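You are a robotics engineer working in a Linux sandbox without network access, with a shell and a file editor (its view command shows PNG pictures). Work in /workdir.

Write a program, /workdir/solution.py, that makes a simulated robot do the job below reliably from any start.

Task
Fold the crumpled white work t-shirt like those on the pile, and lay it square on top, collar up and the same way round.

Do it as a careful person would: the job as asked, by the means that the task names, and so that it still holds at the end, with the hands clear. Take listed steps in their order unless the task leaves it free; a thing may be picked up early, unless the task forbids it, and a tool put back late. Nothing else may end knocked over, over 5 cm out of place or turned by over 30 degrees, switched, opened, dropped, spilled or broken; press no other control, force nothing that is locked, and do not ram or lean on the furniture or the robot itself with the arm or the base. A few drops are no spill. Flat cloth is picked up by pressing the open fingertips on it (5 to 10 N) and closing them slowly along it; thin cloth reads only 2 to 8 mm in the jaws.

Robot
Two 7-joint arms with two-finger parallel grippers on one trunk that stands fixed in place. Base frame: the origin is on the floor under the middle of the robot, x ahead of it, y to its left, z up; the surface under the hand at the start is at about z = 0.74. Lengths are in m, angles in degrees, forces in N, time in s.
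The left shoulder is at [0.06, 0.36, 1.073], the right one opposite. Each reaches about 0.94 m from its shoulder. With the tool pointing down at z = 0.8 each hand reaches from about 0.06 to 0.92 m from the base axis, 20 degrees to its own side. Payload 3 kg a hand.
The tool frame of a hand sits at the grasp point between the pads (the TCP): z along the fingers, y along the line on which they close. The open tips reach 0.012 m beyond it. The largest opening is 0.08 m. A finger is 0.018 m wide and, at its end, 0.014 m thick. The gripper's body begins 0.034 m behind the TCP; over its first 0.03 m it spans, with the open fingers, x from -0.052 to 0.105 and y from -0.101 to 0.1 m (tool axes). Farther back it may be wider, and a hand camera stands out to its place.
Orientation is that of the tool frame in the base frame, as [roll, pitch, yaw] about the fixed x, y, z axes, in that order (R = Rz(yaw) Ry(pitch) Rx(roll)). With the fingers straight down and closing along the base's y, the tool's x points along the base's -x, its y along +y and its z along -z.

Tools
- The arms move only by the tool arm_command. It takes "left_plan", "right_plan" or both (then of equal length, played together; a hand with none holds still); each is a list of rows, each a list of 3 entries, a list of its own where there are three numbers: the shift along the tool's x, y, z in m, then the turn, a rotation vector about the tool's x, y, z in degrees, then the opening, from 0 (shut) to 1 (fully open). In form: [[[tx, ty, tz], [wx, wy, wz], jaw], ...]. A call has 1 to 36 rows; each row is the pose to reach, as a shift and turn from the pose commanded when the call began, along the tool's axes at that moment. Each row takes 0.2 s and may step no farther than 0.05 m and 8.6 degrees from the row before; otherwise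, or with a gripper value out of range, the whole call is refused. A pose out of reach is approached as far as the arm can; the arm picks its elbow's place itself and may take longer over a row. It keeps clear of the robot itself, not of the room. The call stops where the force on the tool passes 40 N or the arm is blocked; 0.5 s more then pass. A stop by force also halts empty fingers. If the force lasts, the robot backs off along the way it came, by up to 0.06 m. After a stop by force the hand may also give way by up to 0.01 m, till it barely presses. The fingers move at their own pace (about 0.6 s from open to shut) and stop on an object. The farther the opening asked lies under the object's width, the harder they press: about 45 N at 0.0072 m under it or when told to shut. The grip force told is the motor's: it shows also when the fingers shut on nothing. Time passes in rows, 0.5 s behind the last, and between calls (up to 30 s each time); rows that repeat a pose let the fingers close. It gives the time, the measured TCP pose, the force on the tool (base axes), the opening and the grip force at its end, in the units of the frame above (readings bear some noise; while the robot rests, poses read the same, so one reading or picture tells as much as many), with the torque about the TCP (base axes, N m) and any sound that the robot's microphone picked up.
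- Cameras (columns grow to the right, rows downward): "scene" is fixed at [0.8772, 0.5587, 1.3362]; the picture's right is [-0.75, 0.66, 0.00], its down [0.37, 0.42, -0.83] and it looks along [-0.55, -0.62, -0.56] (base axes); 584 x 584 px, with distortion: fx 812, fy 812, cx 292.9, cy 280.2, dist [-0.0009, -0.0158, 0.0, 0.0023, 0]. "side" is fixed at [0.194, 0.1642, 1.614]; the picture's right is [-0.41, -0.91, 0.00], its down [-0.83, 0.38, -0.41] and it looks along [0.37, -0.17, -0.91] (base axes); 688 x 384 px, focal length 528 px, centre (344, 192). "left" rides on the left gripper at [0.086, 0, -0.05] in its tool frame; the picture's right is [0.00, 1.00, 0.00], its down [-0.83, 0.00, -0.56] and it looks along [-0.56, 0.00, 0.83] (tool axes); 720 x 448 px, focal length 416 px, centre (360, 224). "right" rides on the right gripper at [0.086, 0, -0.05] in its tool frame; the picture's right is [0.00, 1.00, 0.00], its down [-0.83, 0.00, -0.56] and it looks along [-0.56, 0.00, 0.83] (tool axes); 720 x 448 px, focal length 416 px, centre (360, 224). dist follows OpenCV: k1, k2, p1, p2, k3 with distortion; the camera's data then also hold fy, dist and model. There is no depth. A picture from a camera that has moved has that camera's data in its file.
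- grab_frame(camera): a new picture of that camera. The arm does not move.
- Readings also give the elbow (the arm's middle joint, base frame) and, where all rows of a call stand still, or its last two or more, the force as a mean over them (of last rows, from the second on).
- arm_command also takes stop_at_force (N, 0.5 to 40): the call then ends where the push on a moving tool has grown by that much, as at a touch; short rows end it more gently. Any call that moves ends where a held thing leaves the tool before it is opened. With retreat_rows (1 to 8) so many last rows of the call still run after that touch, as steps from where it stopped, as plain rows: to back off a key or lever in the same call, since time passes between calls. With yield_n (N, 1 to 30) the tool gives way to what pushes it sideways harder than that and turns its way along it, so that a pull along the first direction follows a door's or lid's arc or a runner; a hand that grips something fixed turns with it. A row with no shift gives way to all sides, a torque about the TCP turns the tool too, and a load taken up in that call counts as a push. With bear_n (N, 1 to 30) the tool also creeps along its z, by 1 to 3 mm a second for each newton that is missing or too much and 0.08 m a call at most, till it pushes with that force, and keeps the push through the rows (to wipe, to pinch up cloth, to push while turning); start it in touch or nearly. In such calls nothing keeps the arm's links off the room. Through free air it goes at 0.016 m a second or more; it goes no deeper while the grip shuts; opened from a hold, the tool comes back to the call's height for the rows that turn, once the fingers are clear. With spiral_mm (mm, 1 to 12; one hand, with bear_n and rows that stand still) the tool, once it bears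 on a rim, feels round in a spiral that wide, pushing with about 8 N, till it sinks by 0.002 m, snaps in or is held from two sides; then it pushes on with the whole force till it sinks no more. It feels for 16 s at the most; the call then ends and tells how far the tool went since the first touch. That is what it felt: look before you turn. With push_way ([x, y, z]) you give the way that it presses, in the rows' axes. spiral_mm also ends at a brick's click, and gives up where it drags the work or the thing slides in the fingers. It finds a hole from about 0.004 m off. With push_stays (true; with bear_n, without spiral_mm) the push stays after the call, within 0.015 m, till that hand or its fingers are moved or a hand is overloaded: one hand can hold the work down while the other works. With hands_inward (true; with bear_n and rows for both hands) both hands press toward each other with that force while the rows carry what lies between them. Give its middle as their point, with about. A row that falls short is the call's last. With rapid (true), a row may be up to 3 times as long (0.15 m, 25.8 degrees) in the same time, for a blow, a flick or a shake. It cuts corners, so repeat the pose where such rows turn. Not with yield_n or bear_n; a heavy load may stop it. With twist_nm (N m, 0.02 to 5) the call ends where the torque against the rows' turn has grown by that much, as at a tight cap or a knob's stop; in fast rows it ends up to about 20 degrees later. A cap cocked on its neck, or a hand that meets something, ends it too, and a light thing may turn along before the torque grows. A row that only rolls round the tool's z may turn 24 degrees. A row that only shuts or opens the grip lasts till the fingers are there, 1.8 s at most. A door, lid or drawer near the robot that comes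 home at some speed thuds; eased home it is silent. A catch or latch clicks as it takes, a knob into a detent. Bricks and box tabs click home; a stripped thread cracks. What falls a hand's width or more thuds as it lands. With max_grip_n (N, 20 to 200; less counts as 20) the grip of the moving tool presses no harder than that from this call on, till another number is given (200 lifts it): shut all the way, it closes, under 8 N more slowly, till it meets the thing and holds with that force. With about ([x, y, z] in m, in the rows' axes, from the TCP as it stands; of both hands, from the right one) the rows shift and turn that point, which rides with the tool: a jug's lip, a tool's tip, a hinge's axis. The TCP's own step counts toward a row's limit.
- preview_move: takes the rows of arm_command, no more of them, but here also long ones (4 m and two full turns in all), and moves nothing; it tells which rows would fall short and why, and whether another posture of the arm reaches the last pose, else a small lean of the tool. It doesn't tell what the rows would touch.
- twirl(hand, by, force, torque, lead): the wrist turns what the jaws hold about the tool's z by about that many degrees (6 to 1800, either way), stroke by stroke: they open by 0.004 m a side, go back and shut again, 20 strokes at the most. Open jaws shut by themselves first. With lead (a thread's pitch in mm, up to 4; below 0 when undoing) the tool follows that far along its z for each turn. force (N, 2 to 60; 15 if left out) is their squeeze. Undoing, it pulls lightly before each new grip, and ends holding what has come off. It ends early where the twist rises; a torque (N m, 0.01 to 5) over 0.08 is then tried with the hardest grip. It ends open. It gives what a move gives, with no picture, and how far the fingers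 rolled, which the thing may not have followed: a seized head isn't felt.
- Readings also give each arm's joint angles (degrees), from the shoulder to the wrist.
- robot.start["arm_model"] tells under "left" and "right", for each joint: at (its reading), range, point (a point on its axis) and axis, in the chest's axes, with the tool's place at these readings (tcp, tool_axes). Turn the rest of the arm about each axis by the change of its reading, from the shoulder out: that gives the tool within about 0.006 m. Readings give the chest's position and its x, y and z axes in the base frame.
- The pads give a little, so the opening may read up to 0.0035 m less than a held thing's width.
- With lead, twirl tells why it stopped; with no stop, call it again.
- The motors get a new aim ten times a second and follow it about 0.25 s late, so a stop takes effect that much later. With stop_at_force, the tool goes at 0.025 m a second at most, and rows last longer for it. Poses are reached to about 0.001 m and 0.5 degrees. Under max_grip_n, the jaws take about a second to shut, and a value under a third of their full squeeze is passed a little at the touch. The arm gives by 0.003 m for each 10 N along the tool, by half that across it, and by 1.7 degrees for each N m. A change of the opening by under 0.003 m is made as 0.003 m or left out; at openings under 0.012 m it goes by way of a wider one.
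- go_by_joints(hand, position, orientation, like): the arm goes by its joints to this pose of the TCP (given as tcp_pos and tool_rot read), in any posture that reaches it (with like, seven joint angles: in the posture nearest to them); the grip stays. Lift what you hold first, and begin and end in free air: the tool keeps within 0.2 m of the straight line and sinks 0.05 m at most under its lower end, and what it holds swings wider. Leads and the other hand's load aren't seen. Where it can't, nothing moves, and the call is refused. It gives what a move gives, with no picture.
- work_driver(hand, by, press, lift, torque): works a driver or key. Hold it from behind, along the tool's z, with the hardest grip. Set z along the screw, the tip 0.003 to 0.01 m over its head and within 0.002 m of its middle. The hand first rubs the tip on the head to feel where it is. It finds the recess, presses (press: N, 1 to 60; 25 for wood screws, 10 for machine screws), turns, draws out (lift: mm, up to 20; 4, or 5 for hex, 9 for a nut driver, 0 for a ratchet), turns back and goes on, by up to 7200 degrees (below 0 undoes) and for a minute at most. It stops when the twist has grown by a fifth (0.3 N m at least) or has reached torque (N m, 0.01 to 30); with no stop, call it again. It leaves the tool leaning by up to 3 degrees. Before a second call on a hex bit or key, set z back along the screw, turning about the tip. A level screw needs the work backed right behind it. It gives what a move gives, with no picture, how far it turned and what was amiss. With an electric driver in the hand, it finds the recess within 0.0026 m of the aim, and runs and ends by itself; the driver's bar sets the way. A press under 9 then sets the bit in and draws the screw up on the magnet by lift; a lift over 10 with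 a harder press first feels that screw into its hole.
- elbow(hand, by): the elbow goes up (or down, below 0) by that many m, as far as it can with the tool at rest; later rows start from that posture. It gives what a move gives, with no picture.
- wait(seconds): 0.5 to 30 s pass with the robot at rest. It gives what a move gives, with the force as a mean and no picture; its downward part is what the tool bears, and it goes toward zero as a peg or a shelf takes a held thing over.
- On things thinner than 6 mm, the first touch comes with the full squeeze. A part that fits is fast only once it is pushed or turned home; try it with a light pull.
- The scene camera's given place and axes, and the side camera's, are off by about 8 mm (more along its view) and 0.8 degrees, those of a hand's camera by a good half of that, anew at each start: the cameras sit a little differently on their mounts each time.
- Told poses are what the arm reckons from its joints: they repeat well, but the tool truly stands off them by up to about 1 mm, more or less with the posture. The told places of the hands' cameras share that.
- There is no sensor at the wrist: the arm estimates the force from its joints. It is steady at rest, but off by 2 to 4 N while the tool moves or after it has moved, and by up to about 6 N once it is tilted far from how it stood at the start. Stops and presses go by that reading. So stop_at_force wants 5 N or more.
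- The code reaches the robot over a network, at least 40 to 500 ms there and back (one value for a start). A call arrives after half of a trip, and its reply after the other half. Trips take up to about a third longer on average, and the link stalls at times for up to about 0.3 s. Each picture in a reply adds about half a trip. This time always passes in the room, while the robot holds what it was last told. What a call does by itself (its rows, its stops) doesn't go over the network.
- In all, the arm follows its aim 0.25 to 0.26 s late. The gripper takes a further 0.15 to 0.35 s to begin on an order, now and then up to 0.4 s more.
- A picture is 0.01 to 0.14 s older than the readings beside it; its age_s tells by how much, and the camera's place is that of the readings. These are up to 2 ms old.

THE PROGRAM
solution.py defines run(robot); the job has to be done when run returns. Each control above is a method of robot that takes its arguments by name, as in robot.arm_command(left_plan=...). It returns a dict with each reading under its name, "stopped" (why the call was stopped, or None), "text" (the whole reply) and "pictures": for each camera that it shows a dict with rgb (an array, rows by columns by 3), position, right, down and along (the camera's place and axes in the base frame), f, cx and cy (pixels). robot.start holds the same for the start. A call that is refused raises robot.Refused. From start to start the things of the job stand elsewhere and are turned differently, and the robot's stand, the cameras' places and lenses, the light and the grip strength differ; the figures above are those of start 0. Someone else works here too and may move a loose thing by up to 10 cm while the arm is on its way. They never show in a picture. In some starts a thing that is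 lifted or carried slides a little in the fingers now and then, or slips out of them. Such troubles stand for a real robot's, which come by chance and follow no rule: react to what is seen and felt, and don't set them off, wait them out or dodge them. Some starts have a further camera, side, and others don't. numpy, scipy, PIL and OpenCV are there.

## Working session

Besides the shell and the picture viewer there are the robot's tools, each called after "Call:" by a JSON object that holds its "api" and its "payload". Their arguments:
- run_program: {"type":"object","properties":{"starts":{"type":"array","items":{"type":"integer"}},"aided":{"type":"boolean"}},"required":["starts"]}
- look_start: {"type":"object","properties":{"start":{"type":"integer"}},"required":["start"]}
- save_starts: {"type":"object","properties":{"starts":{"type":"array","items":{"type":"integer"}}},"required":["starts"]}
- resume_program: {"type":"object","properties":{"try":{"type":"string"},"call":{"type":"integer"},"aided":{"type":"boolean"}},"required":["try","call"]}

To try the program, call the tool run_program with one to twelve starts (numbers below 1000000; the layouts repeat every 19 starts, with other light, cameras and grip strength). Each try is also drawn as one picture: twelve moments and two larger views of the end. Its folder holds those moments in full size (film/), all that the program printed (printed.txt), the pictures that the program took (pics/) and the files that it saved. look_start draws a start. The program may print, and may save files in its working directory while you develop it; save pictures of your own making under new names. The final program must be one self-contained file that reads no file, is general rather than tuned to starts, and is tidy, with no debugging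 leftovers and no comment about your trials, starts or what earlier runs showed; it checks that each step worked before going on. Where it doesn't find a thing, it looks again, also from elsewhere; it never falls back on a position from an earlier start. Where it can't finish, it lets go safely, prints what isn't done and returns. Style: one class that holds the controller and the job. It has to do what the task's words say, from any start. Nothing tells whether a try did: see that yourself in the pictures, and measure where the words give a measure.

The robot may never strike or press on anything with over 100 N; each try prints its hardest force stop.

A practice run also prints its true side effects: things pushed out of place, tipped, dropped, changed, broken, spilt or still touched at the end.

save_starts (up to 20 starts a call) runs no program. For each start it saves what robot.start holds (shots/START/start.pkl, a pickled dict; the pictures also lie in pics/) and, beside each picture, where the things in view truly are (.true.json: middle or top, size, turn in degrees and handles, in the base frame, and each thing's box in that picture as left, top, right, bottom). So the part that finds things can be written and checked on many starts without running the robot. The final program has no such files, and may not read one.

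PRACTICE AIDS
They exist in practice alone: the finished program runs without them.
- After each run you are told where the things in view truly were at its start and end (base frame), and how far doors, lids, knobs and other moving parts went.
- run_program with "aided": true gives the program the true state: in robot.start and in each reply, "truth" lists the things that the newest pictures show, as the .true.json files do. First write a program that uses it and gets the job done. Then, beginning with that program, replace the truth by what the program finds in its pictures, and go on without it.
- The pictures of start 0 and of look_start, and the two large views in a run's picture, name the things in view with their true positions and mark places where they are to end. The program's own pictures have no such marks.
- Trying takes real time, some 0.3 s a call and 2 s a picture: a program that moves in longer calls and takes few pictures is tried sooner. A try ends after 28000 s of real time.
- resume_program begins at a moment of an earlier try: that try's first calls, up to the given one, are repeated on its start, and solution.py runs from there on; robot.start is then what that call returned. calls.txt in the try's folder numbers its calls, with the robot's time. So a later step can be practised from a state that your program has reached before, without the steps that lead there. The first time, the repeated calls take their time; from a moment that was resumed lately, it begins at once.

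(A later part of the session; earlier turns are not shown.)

View /workdir/v/e.jpg

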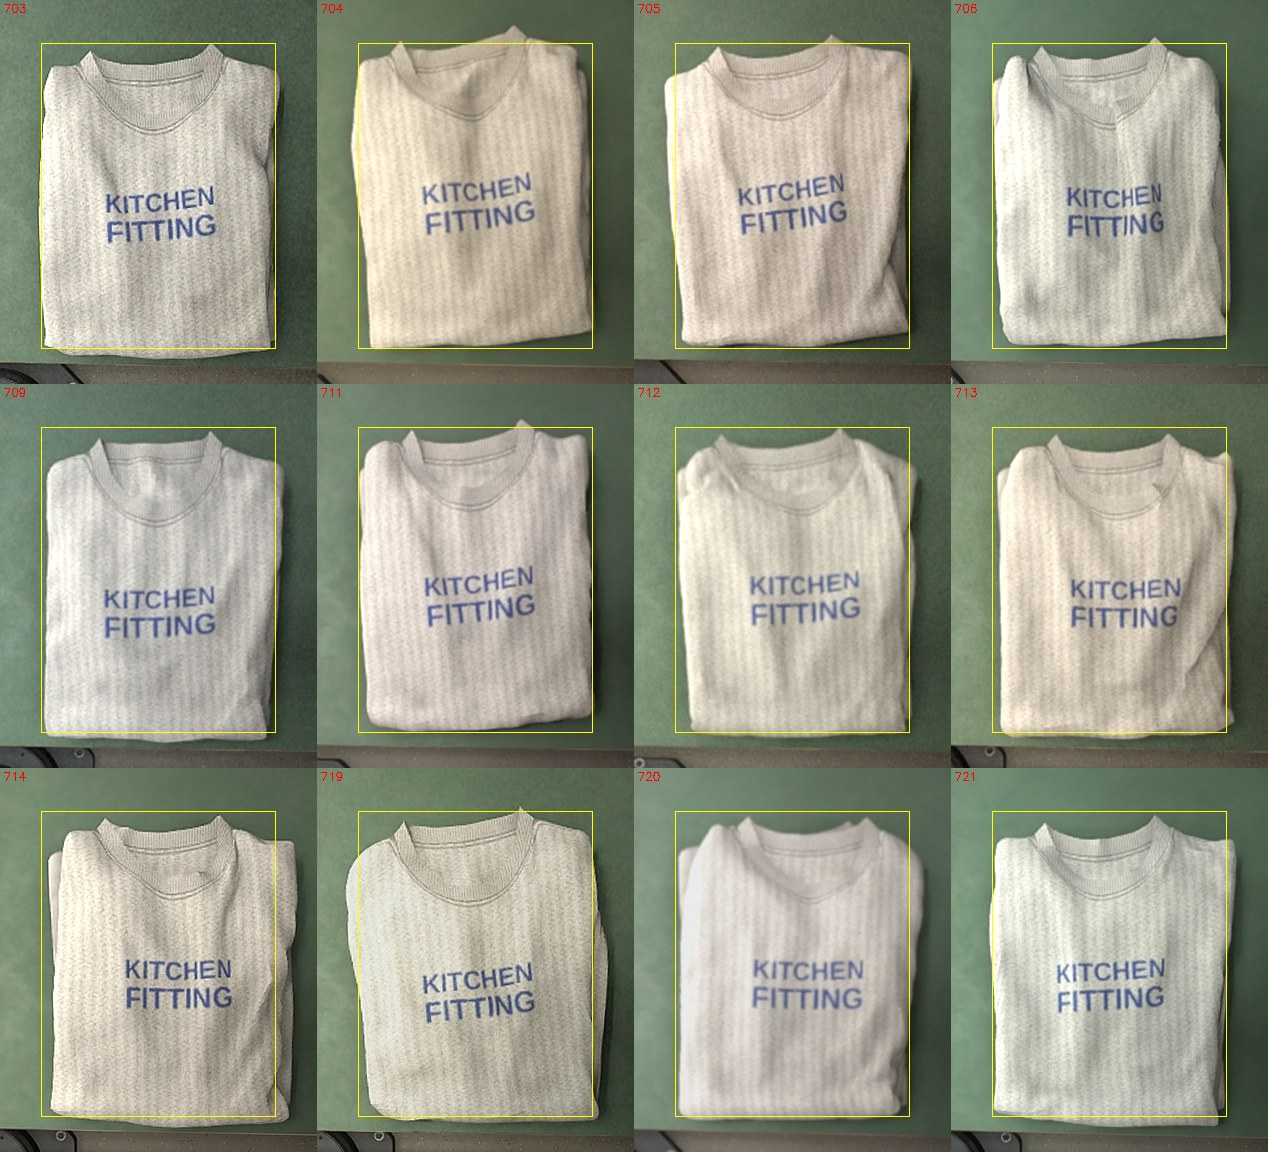

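Call:
{"api": "run_program", "payload": {"starts": [707,708,710,715,716,717,718]}}

```text
start 707: the program ran to its end; ended at 126 s after 55 calls; force stops 0; side effects: none; picture: runs/065_start707/film.png
truly, at the start (base frame, m): white work t-shirt middle [0.546, -0.019, 0.752], its own corners (two of the hem, then the upper outer ends) [[0.286, 0.188, 0.742], [0.315, -0.236, 0.742], [0.687, -0.32, 0.757], [0.664, 0.246, 0.741]], the middle of its top edge [0.699, -0.022, 0.745], 55% lying open; folded white t-shirt middle [0.469, -0.544, 0.769], turned -89.0 degrees; folded white t-shirt middle [0.486, -0.539, 0.749], turned -91.0 degrees
truly, at the end (base frame, m): white work t-shirt middle [0.456, -0.547, 0.794], its own corners (two of the hem, then the upper outer ends) [[0.614, -0.47, 0.784], [0.572, -0.558, 0.798], [0.574, -0.521, 0.795], [0.515, -0.494, 0.793]], the middle of its top edge [0.629, -0.519, 0.781], 27% lying open
Done: laying the shirt neatly on the pile.
Done: leaving the pile in its place.

start 708: the program ran to its end; ended at 121 s after 55 calls; force stops 0; side effects: none; picture: runs/065_start708/film.png
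truly, at the start (base frame, m): white work t-shirt middle [0.555, 0.088, 0.752], its own corners (two of the hem, then the upper outer ends) [[0.28, 0.275, 0.742], [0.34, -0.145, 0.742], [0.718, -0.202, 0.757], [0.653, 0.361, 0.741]], the middle of its top edge [0.707, 0.097, 0.745], 55% lying open; folded white t-shirt middle [0.469, -0.444, 0.769], turned -89.0 degrees; folded white t-shirt middle [0.486, -0.439, 0.749], turned -91.0 degrees
truly, at the end (base frame, m): white work t-shirt middle [0.453, -0.457, 0.793], its own corners (two of the hem, then the upper outer ends) [[0.58, -0.416, 0.782], [0.567, -0.501, 0.799], [0.581, -0.447, 0.796], [0.52, -0.389, 0.796]], the middle of its top edge [0.649, -0.438, 0.781], 30% lying open
Done: laying the shirt neatly on the pile.
Done: leaving the pile in its place.

start 710: the program ran to its end; ended at 143 s after 57 calls; force stops 0; side effects: none; picture: runs/065_start710/film.png
truly, at the start (base frame, m): white work t-shirt middle [0.649, 0.069, 0.752], its own corners (two of the hem, then the upper outer ends) [[0.398, 0.289, 0.742], [0.407, -0.136, 0.742], [0.776, -0.239, 0.757], [0.78, 0.328, 0.741]], the middle of its top edge [0.802, 0.059, 0.746], 55% lying open; folded white t-shirt middle [0.569, -0.444, 0.769], turned -89.0 degrees; folded white t-shirt middle [0.586, -0.439, 0.749], turned -91.0 degrees
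truly, at the end (base frame, m): white work t-shirt middle [0.559, -0.444, 0.795], its own corners (two of the hem, then the upper outer ends) [[0.706, -0.363, 0.793], [0.689, -0.499, 0.785], [0.664, -0.403, 0.79], [0.625, -0.411, 0.786]], the middle of its top edge [0.739, -0.418, 0.781], 28% lying open
Done: laying the shirt neatly on the pile.
Done: leaving the pile in its place.

start 715: the program ran to its end; ended at 144 s after 64 calls; force stops 1, the hardest at 40 N; side effects: none; picture: runs/065_start715/film.png
truly, at the start (base frame, m): white work t-shirt middle [0.514, 0.0, 0.752], its own corners (two of the hem, then the upper outer ends) [[0.236, 0.183, 0.742], [0.303, -0.236, 0.742], [0.682, -0.288, 0.757], [0.609, 0.274, 0.741]], the middle of its top edge [0.667, 0.011, 0.745], 55% lying open; folded white t-shirt middle [0.419, -0.544, 0.769], turned -89.0 degrees; folded white t-shirt middle [0.436, -0.539, 0.749], turned -91.0 degrees
truly, at the end (base frame, m): white work t-shirt middle [0.394, -0.552, 0.794], its own corners (two of the hem, then the upper outer ends) [[0.527, -0.509, 0.793], [0.504, -0.565, 0.788], [0.521, -0.519, 0.798], [0.467, -0.471, 0.792]], the middle of its top edge [0.587, -0.546, 0.781], 28% lying open
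Done: laying the shirt neatly on the pile.
Done: leaving the pile in its place.

start 716: the program ran to its end; ended at 142 s after 55 calls; force stops 0; side effects: none; picture: runs/065_start716/film.png
truly, at the start (base frame, m): white work t-shirt middle [0.577, 0.044, 0.752], its own corners (two of the hem, then the upper outer ends) [[0.359, 0.296, 0.742], [0.309, -0.125, 0.742], [0.659, -0.278, 0.757], [0.742, 0.282, 0.741]], the middle of its top edge [0.727, 0.013, 0.746], 55% lying open; folded white t-shirt middle [0.469, -0.494, 0.769], turned -89.0 degrees; folded white t-shirt middle [0.486, -0.489, 0.749], turned -91.0 degrees
truly, at the end (base frame, m): white work t-shirt middle [0.456, -0.501, 0.794], its own corners (two of the hem, then the upper outer ends) [[0.587, -0.432, 0.786], [0.59, -0.538, 0.788], [0.568, -0.451, 0.796], [0.529, -0.482, 0.784]], the middle of its top edge [0.639, -0.488, 0.781], 27% lying open
Done: laying the shirt neatly on the pile.
Done: leaving the pile in its place.

start 717: the program ran to its end; ended at 143 s after 54 calls; force stops 0; side effects: none; picture: runs/065_start717/film.png
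truly, at the start (base frame, m): white work t-shirt middle [0.606, 0.049, 0.752], its own corners (two of the hem, then the upper outer ends) [[0.354, 0.265, 0.742], [0.367, -0.159, 0.742], [0.736, -0.258, 0.757], [0.735, 0.309, 0.741]], the middle of its top edge [0.76, 0.041, 0.746], 54% lying open; folded white t-shirt middle [0.519, -0.494, 0.769], turned -89.0 degrees; folded white t-shirt middle [0.536, -0.489, 0.749], turned -91.0 degrees
truly, at the end (base frame, m): white work t-shirt middle [0.511, -0.491, 0.794], its own corners (two of the hem, then the upper outer ends) [[0.639, -0.442, 0.789], [0.628, -0.542, 0.784], [0.635, -0.44, 0.796], [0.584, -0.406, 0.804]], the middle of its top edge [0.697, -0.462, 0.781], 29% lying open
Done: laying the shirt neatly on the pile.
Done: leaving the pile in its place.

start 718: the program ran to its end; ended at 123 s after 55 calls; force stops 0; side effects: none; picture: runs/065_start718/film.png
truly, at the start (base frame, m): white work t-shirt middle [0.571, 0.104, 0.752], its own corners (two of the hem, then the upper outer ends) [[0.292, 0.285, 0.742], [0.361, -0.134, 0.742], [0.74, -0.182, 0.757], [0.663, 0.379, 0.741]], the middle of its top edge [0.724, 0.116, 0.746], 55% lying open; folded white t-shirt middle [0.469, -0.444, 0.769], turned -89.0 degrees; folded white t-shirt middle [0.486, -0.439, 0.749], turned -91.0 degrees
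truly, at the end (base frame, m): white work t-shirt middle [0.452, -0.45, 0.793], its own corners (two of the hem, then the upper outer ends) [[0.58, -0.401, 0.79], [0.58, -0.493, 0.788], [0.571, -0.407, 0.798], [0.532, -0.382, 0.788]], the middle of its top edge [0.635, -0.441, 0.781], 28% lying open
Done: laying the shirt neatly on the pile.
Done: leaving the pile in its place.
```

```bash
cd /workdir; python3 ev.py 065 2>&1 | cut -c1-230; awk 'NR>=24' runs/065_start715/calls.txt | paste - - - - ; cmp main.py solution.py && echo same
```

```text
707 loose [0.139 0.142] head 100.3 L 0.699 [0.252 0.255 0.259 0.262 0.265 0.268] | along -0.184 0.180 across -0.134 0.143 size 0.364 x 0.277 tilt 7.7
708 loose [0.145 0.142] head 100.8 L 0.697 [0.275 0.279 0.279 0.279 0.277 0.252] | along -0.187 0.194 across -0.151 0.156 size 0.381 x 0.307 tilt 5.0
710 loose [0.142 0.138] head 100.8 L 0.700 [0.265 0.269 0.271 0.271 0.267 0.27 ] | along -0.189 0.190 across -0.137 0.154 size 0.379 x 0.291 tilt 7.2
715 loose [0.142 0.14 ] head 100.2 L 0.687 [0.265 0.268 0.27  0.271 0.27  0.268] | along -0.204 0.175 across -0.157 0.144 size 0.380 x 0.300 tilt 2.5
716 loose [0.139 0.143] head 100.5 L 0.700 [0.255 0.263 0.267 0.267 0.258 0.248] | along -0.185 0.183 across -0.151 0.138 size 0.369 x 0.289 tilt 0.5
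717 loose [0.144 0.14 ] head 100.5 L 0.698 [0.25  0.257 0.26  0.262 0.258 0.257] | along -0.181 0.198 across -0.137 0.143 size 0.378 x 0.280 tilt 3.7
718 loose [0.143 0.145] head 100.2 L 0.696 [0.251 0.261 0.266 0.266 0.259 0.258] | along -0.186 0.184 across -0.157 0.139 size 0.370 x 0.296 tilt -2.2
mean [ 0.142  0.259  0.265  0.267  0.268  0.265  0.26  -0.188  0.186 -0.146  0.145  0.374  0.291  3.5  ]
sd   [0.002 0.009 0.008 0.006 0.005 0.006 0.008 0.007 0.007 0.009 0.007 0.006 0.01  3.327]
24 56.5 s arm_command	25 59.5 s arm_command	26 61.6 s arm_command	27 61.7 s grab_frame
28 64.3 s arm_command	29 64.4 s grab_frame	30 67.6 s arm_command	31 69.1 s arm_command
32 70.1 s arm_command	33 73.3 s arm_command	34 75.3 s arm_command	35 77.8 s arm_command
36 77.9 s grab_frame	37 80.9 s arm_command	38 81.1 s grab_frame	39 81.4 s grab_frame
40 83.9 s arm_command	41 93.3 s arm_command	42 94.9 s arm_command	43 97.9 s arm_command
44 105.8 s arm_command	45 106.8 s arm_command	46 111.8 s arm_command	47 114.6 s arm_command
48 116.0 s arm_command	49 118.6 s arm_command	50 118.7 s grab_frame	51 121.7 s arm_command
52 123.8 s arm_command	53 124.9 s arm_command	54 127.0 s arm_command	55 129.6 s arm_command
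56 132.0 s arm_command	57 132.1 s grab_frame	58 134.4 s arm_command	59 135.9 s arm_command
60 136.9 s arm_command	61 139.3 s arm_command	62 141.9 s arm_command	63 143.5 s arm_command
64 143.6 s grab_frame			
same
```

View /workdir/v/e.jpg

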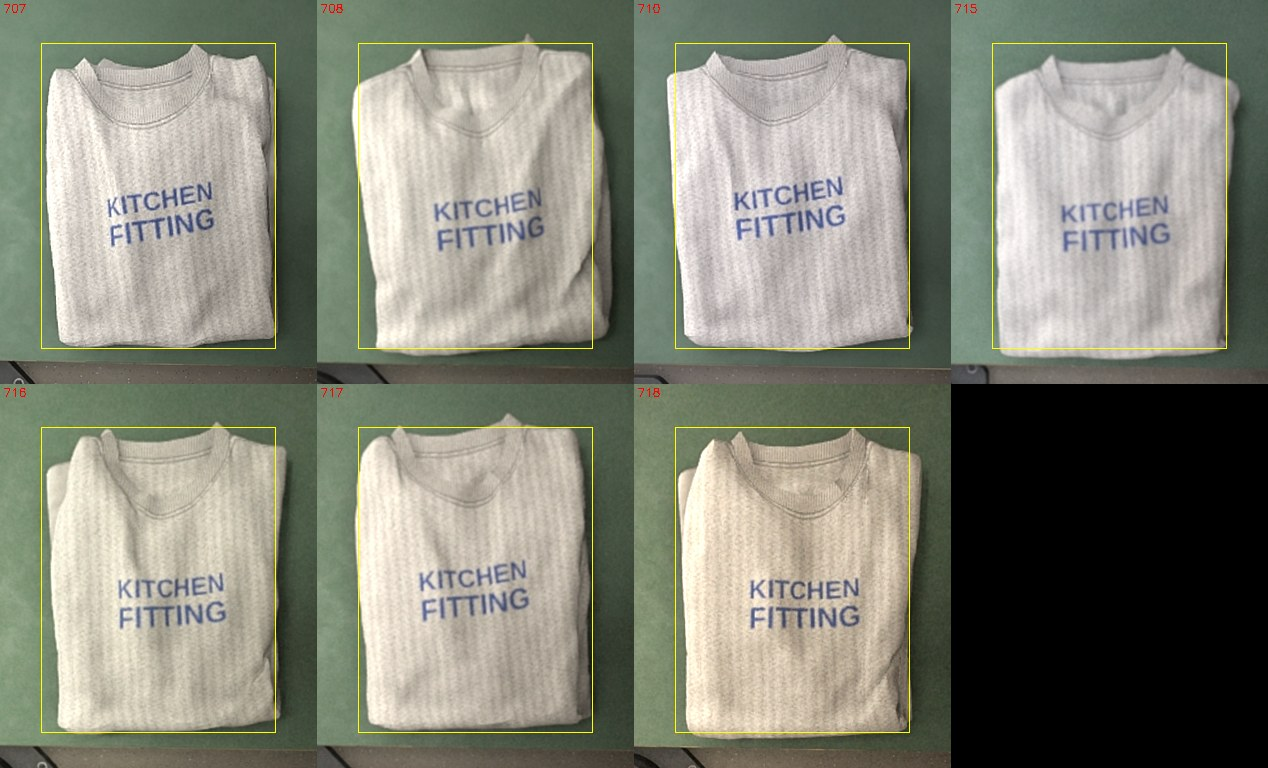

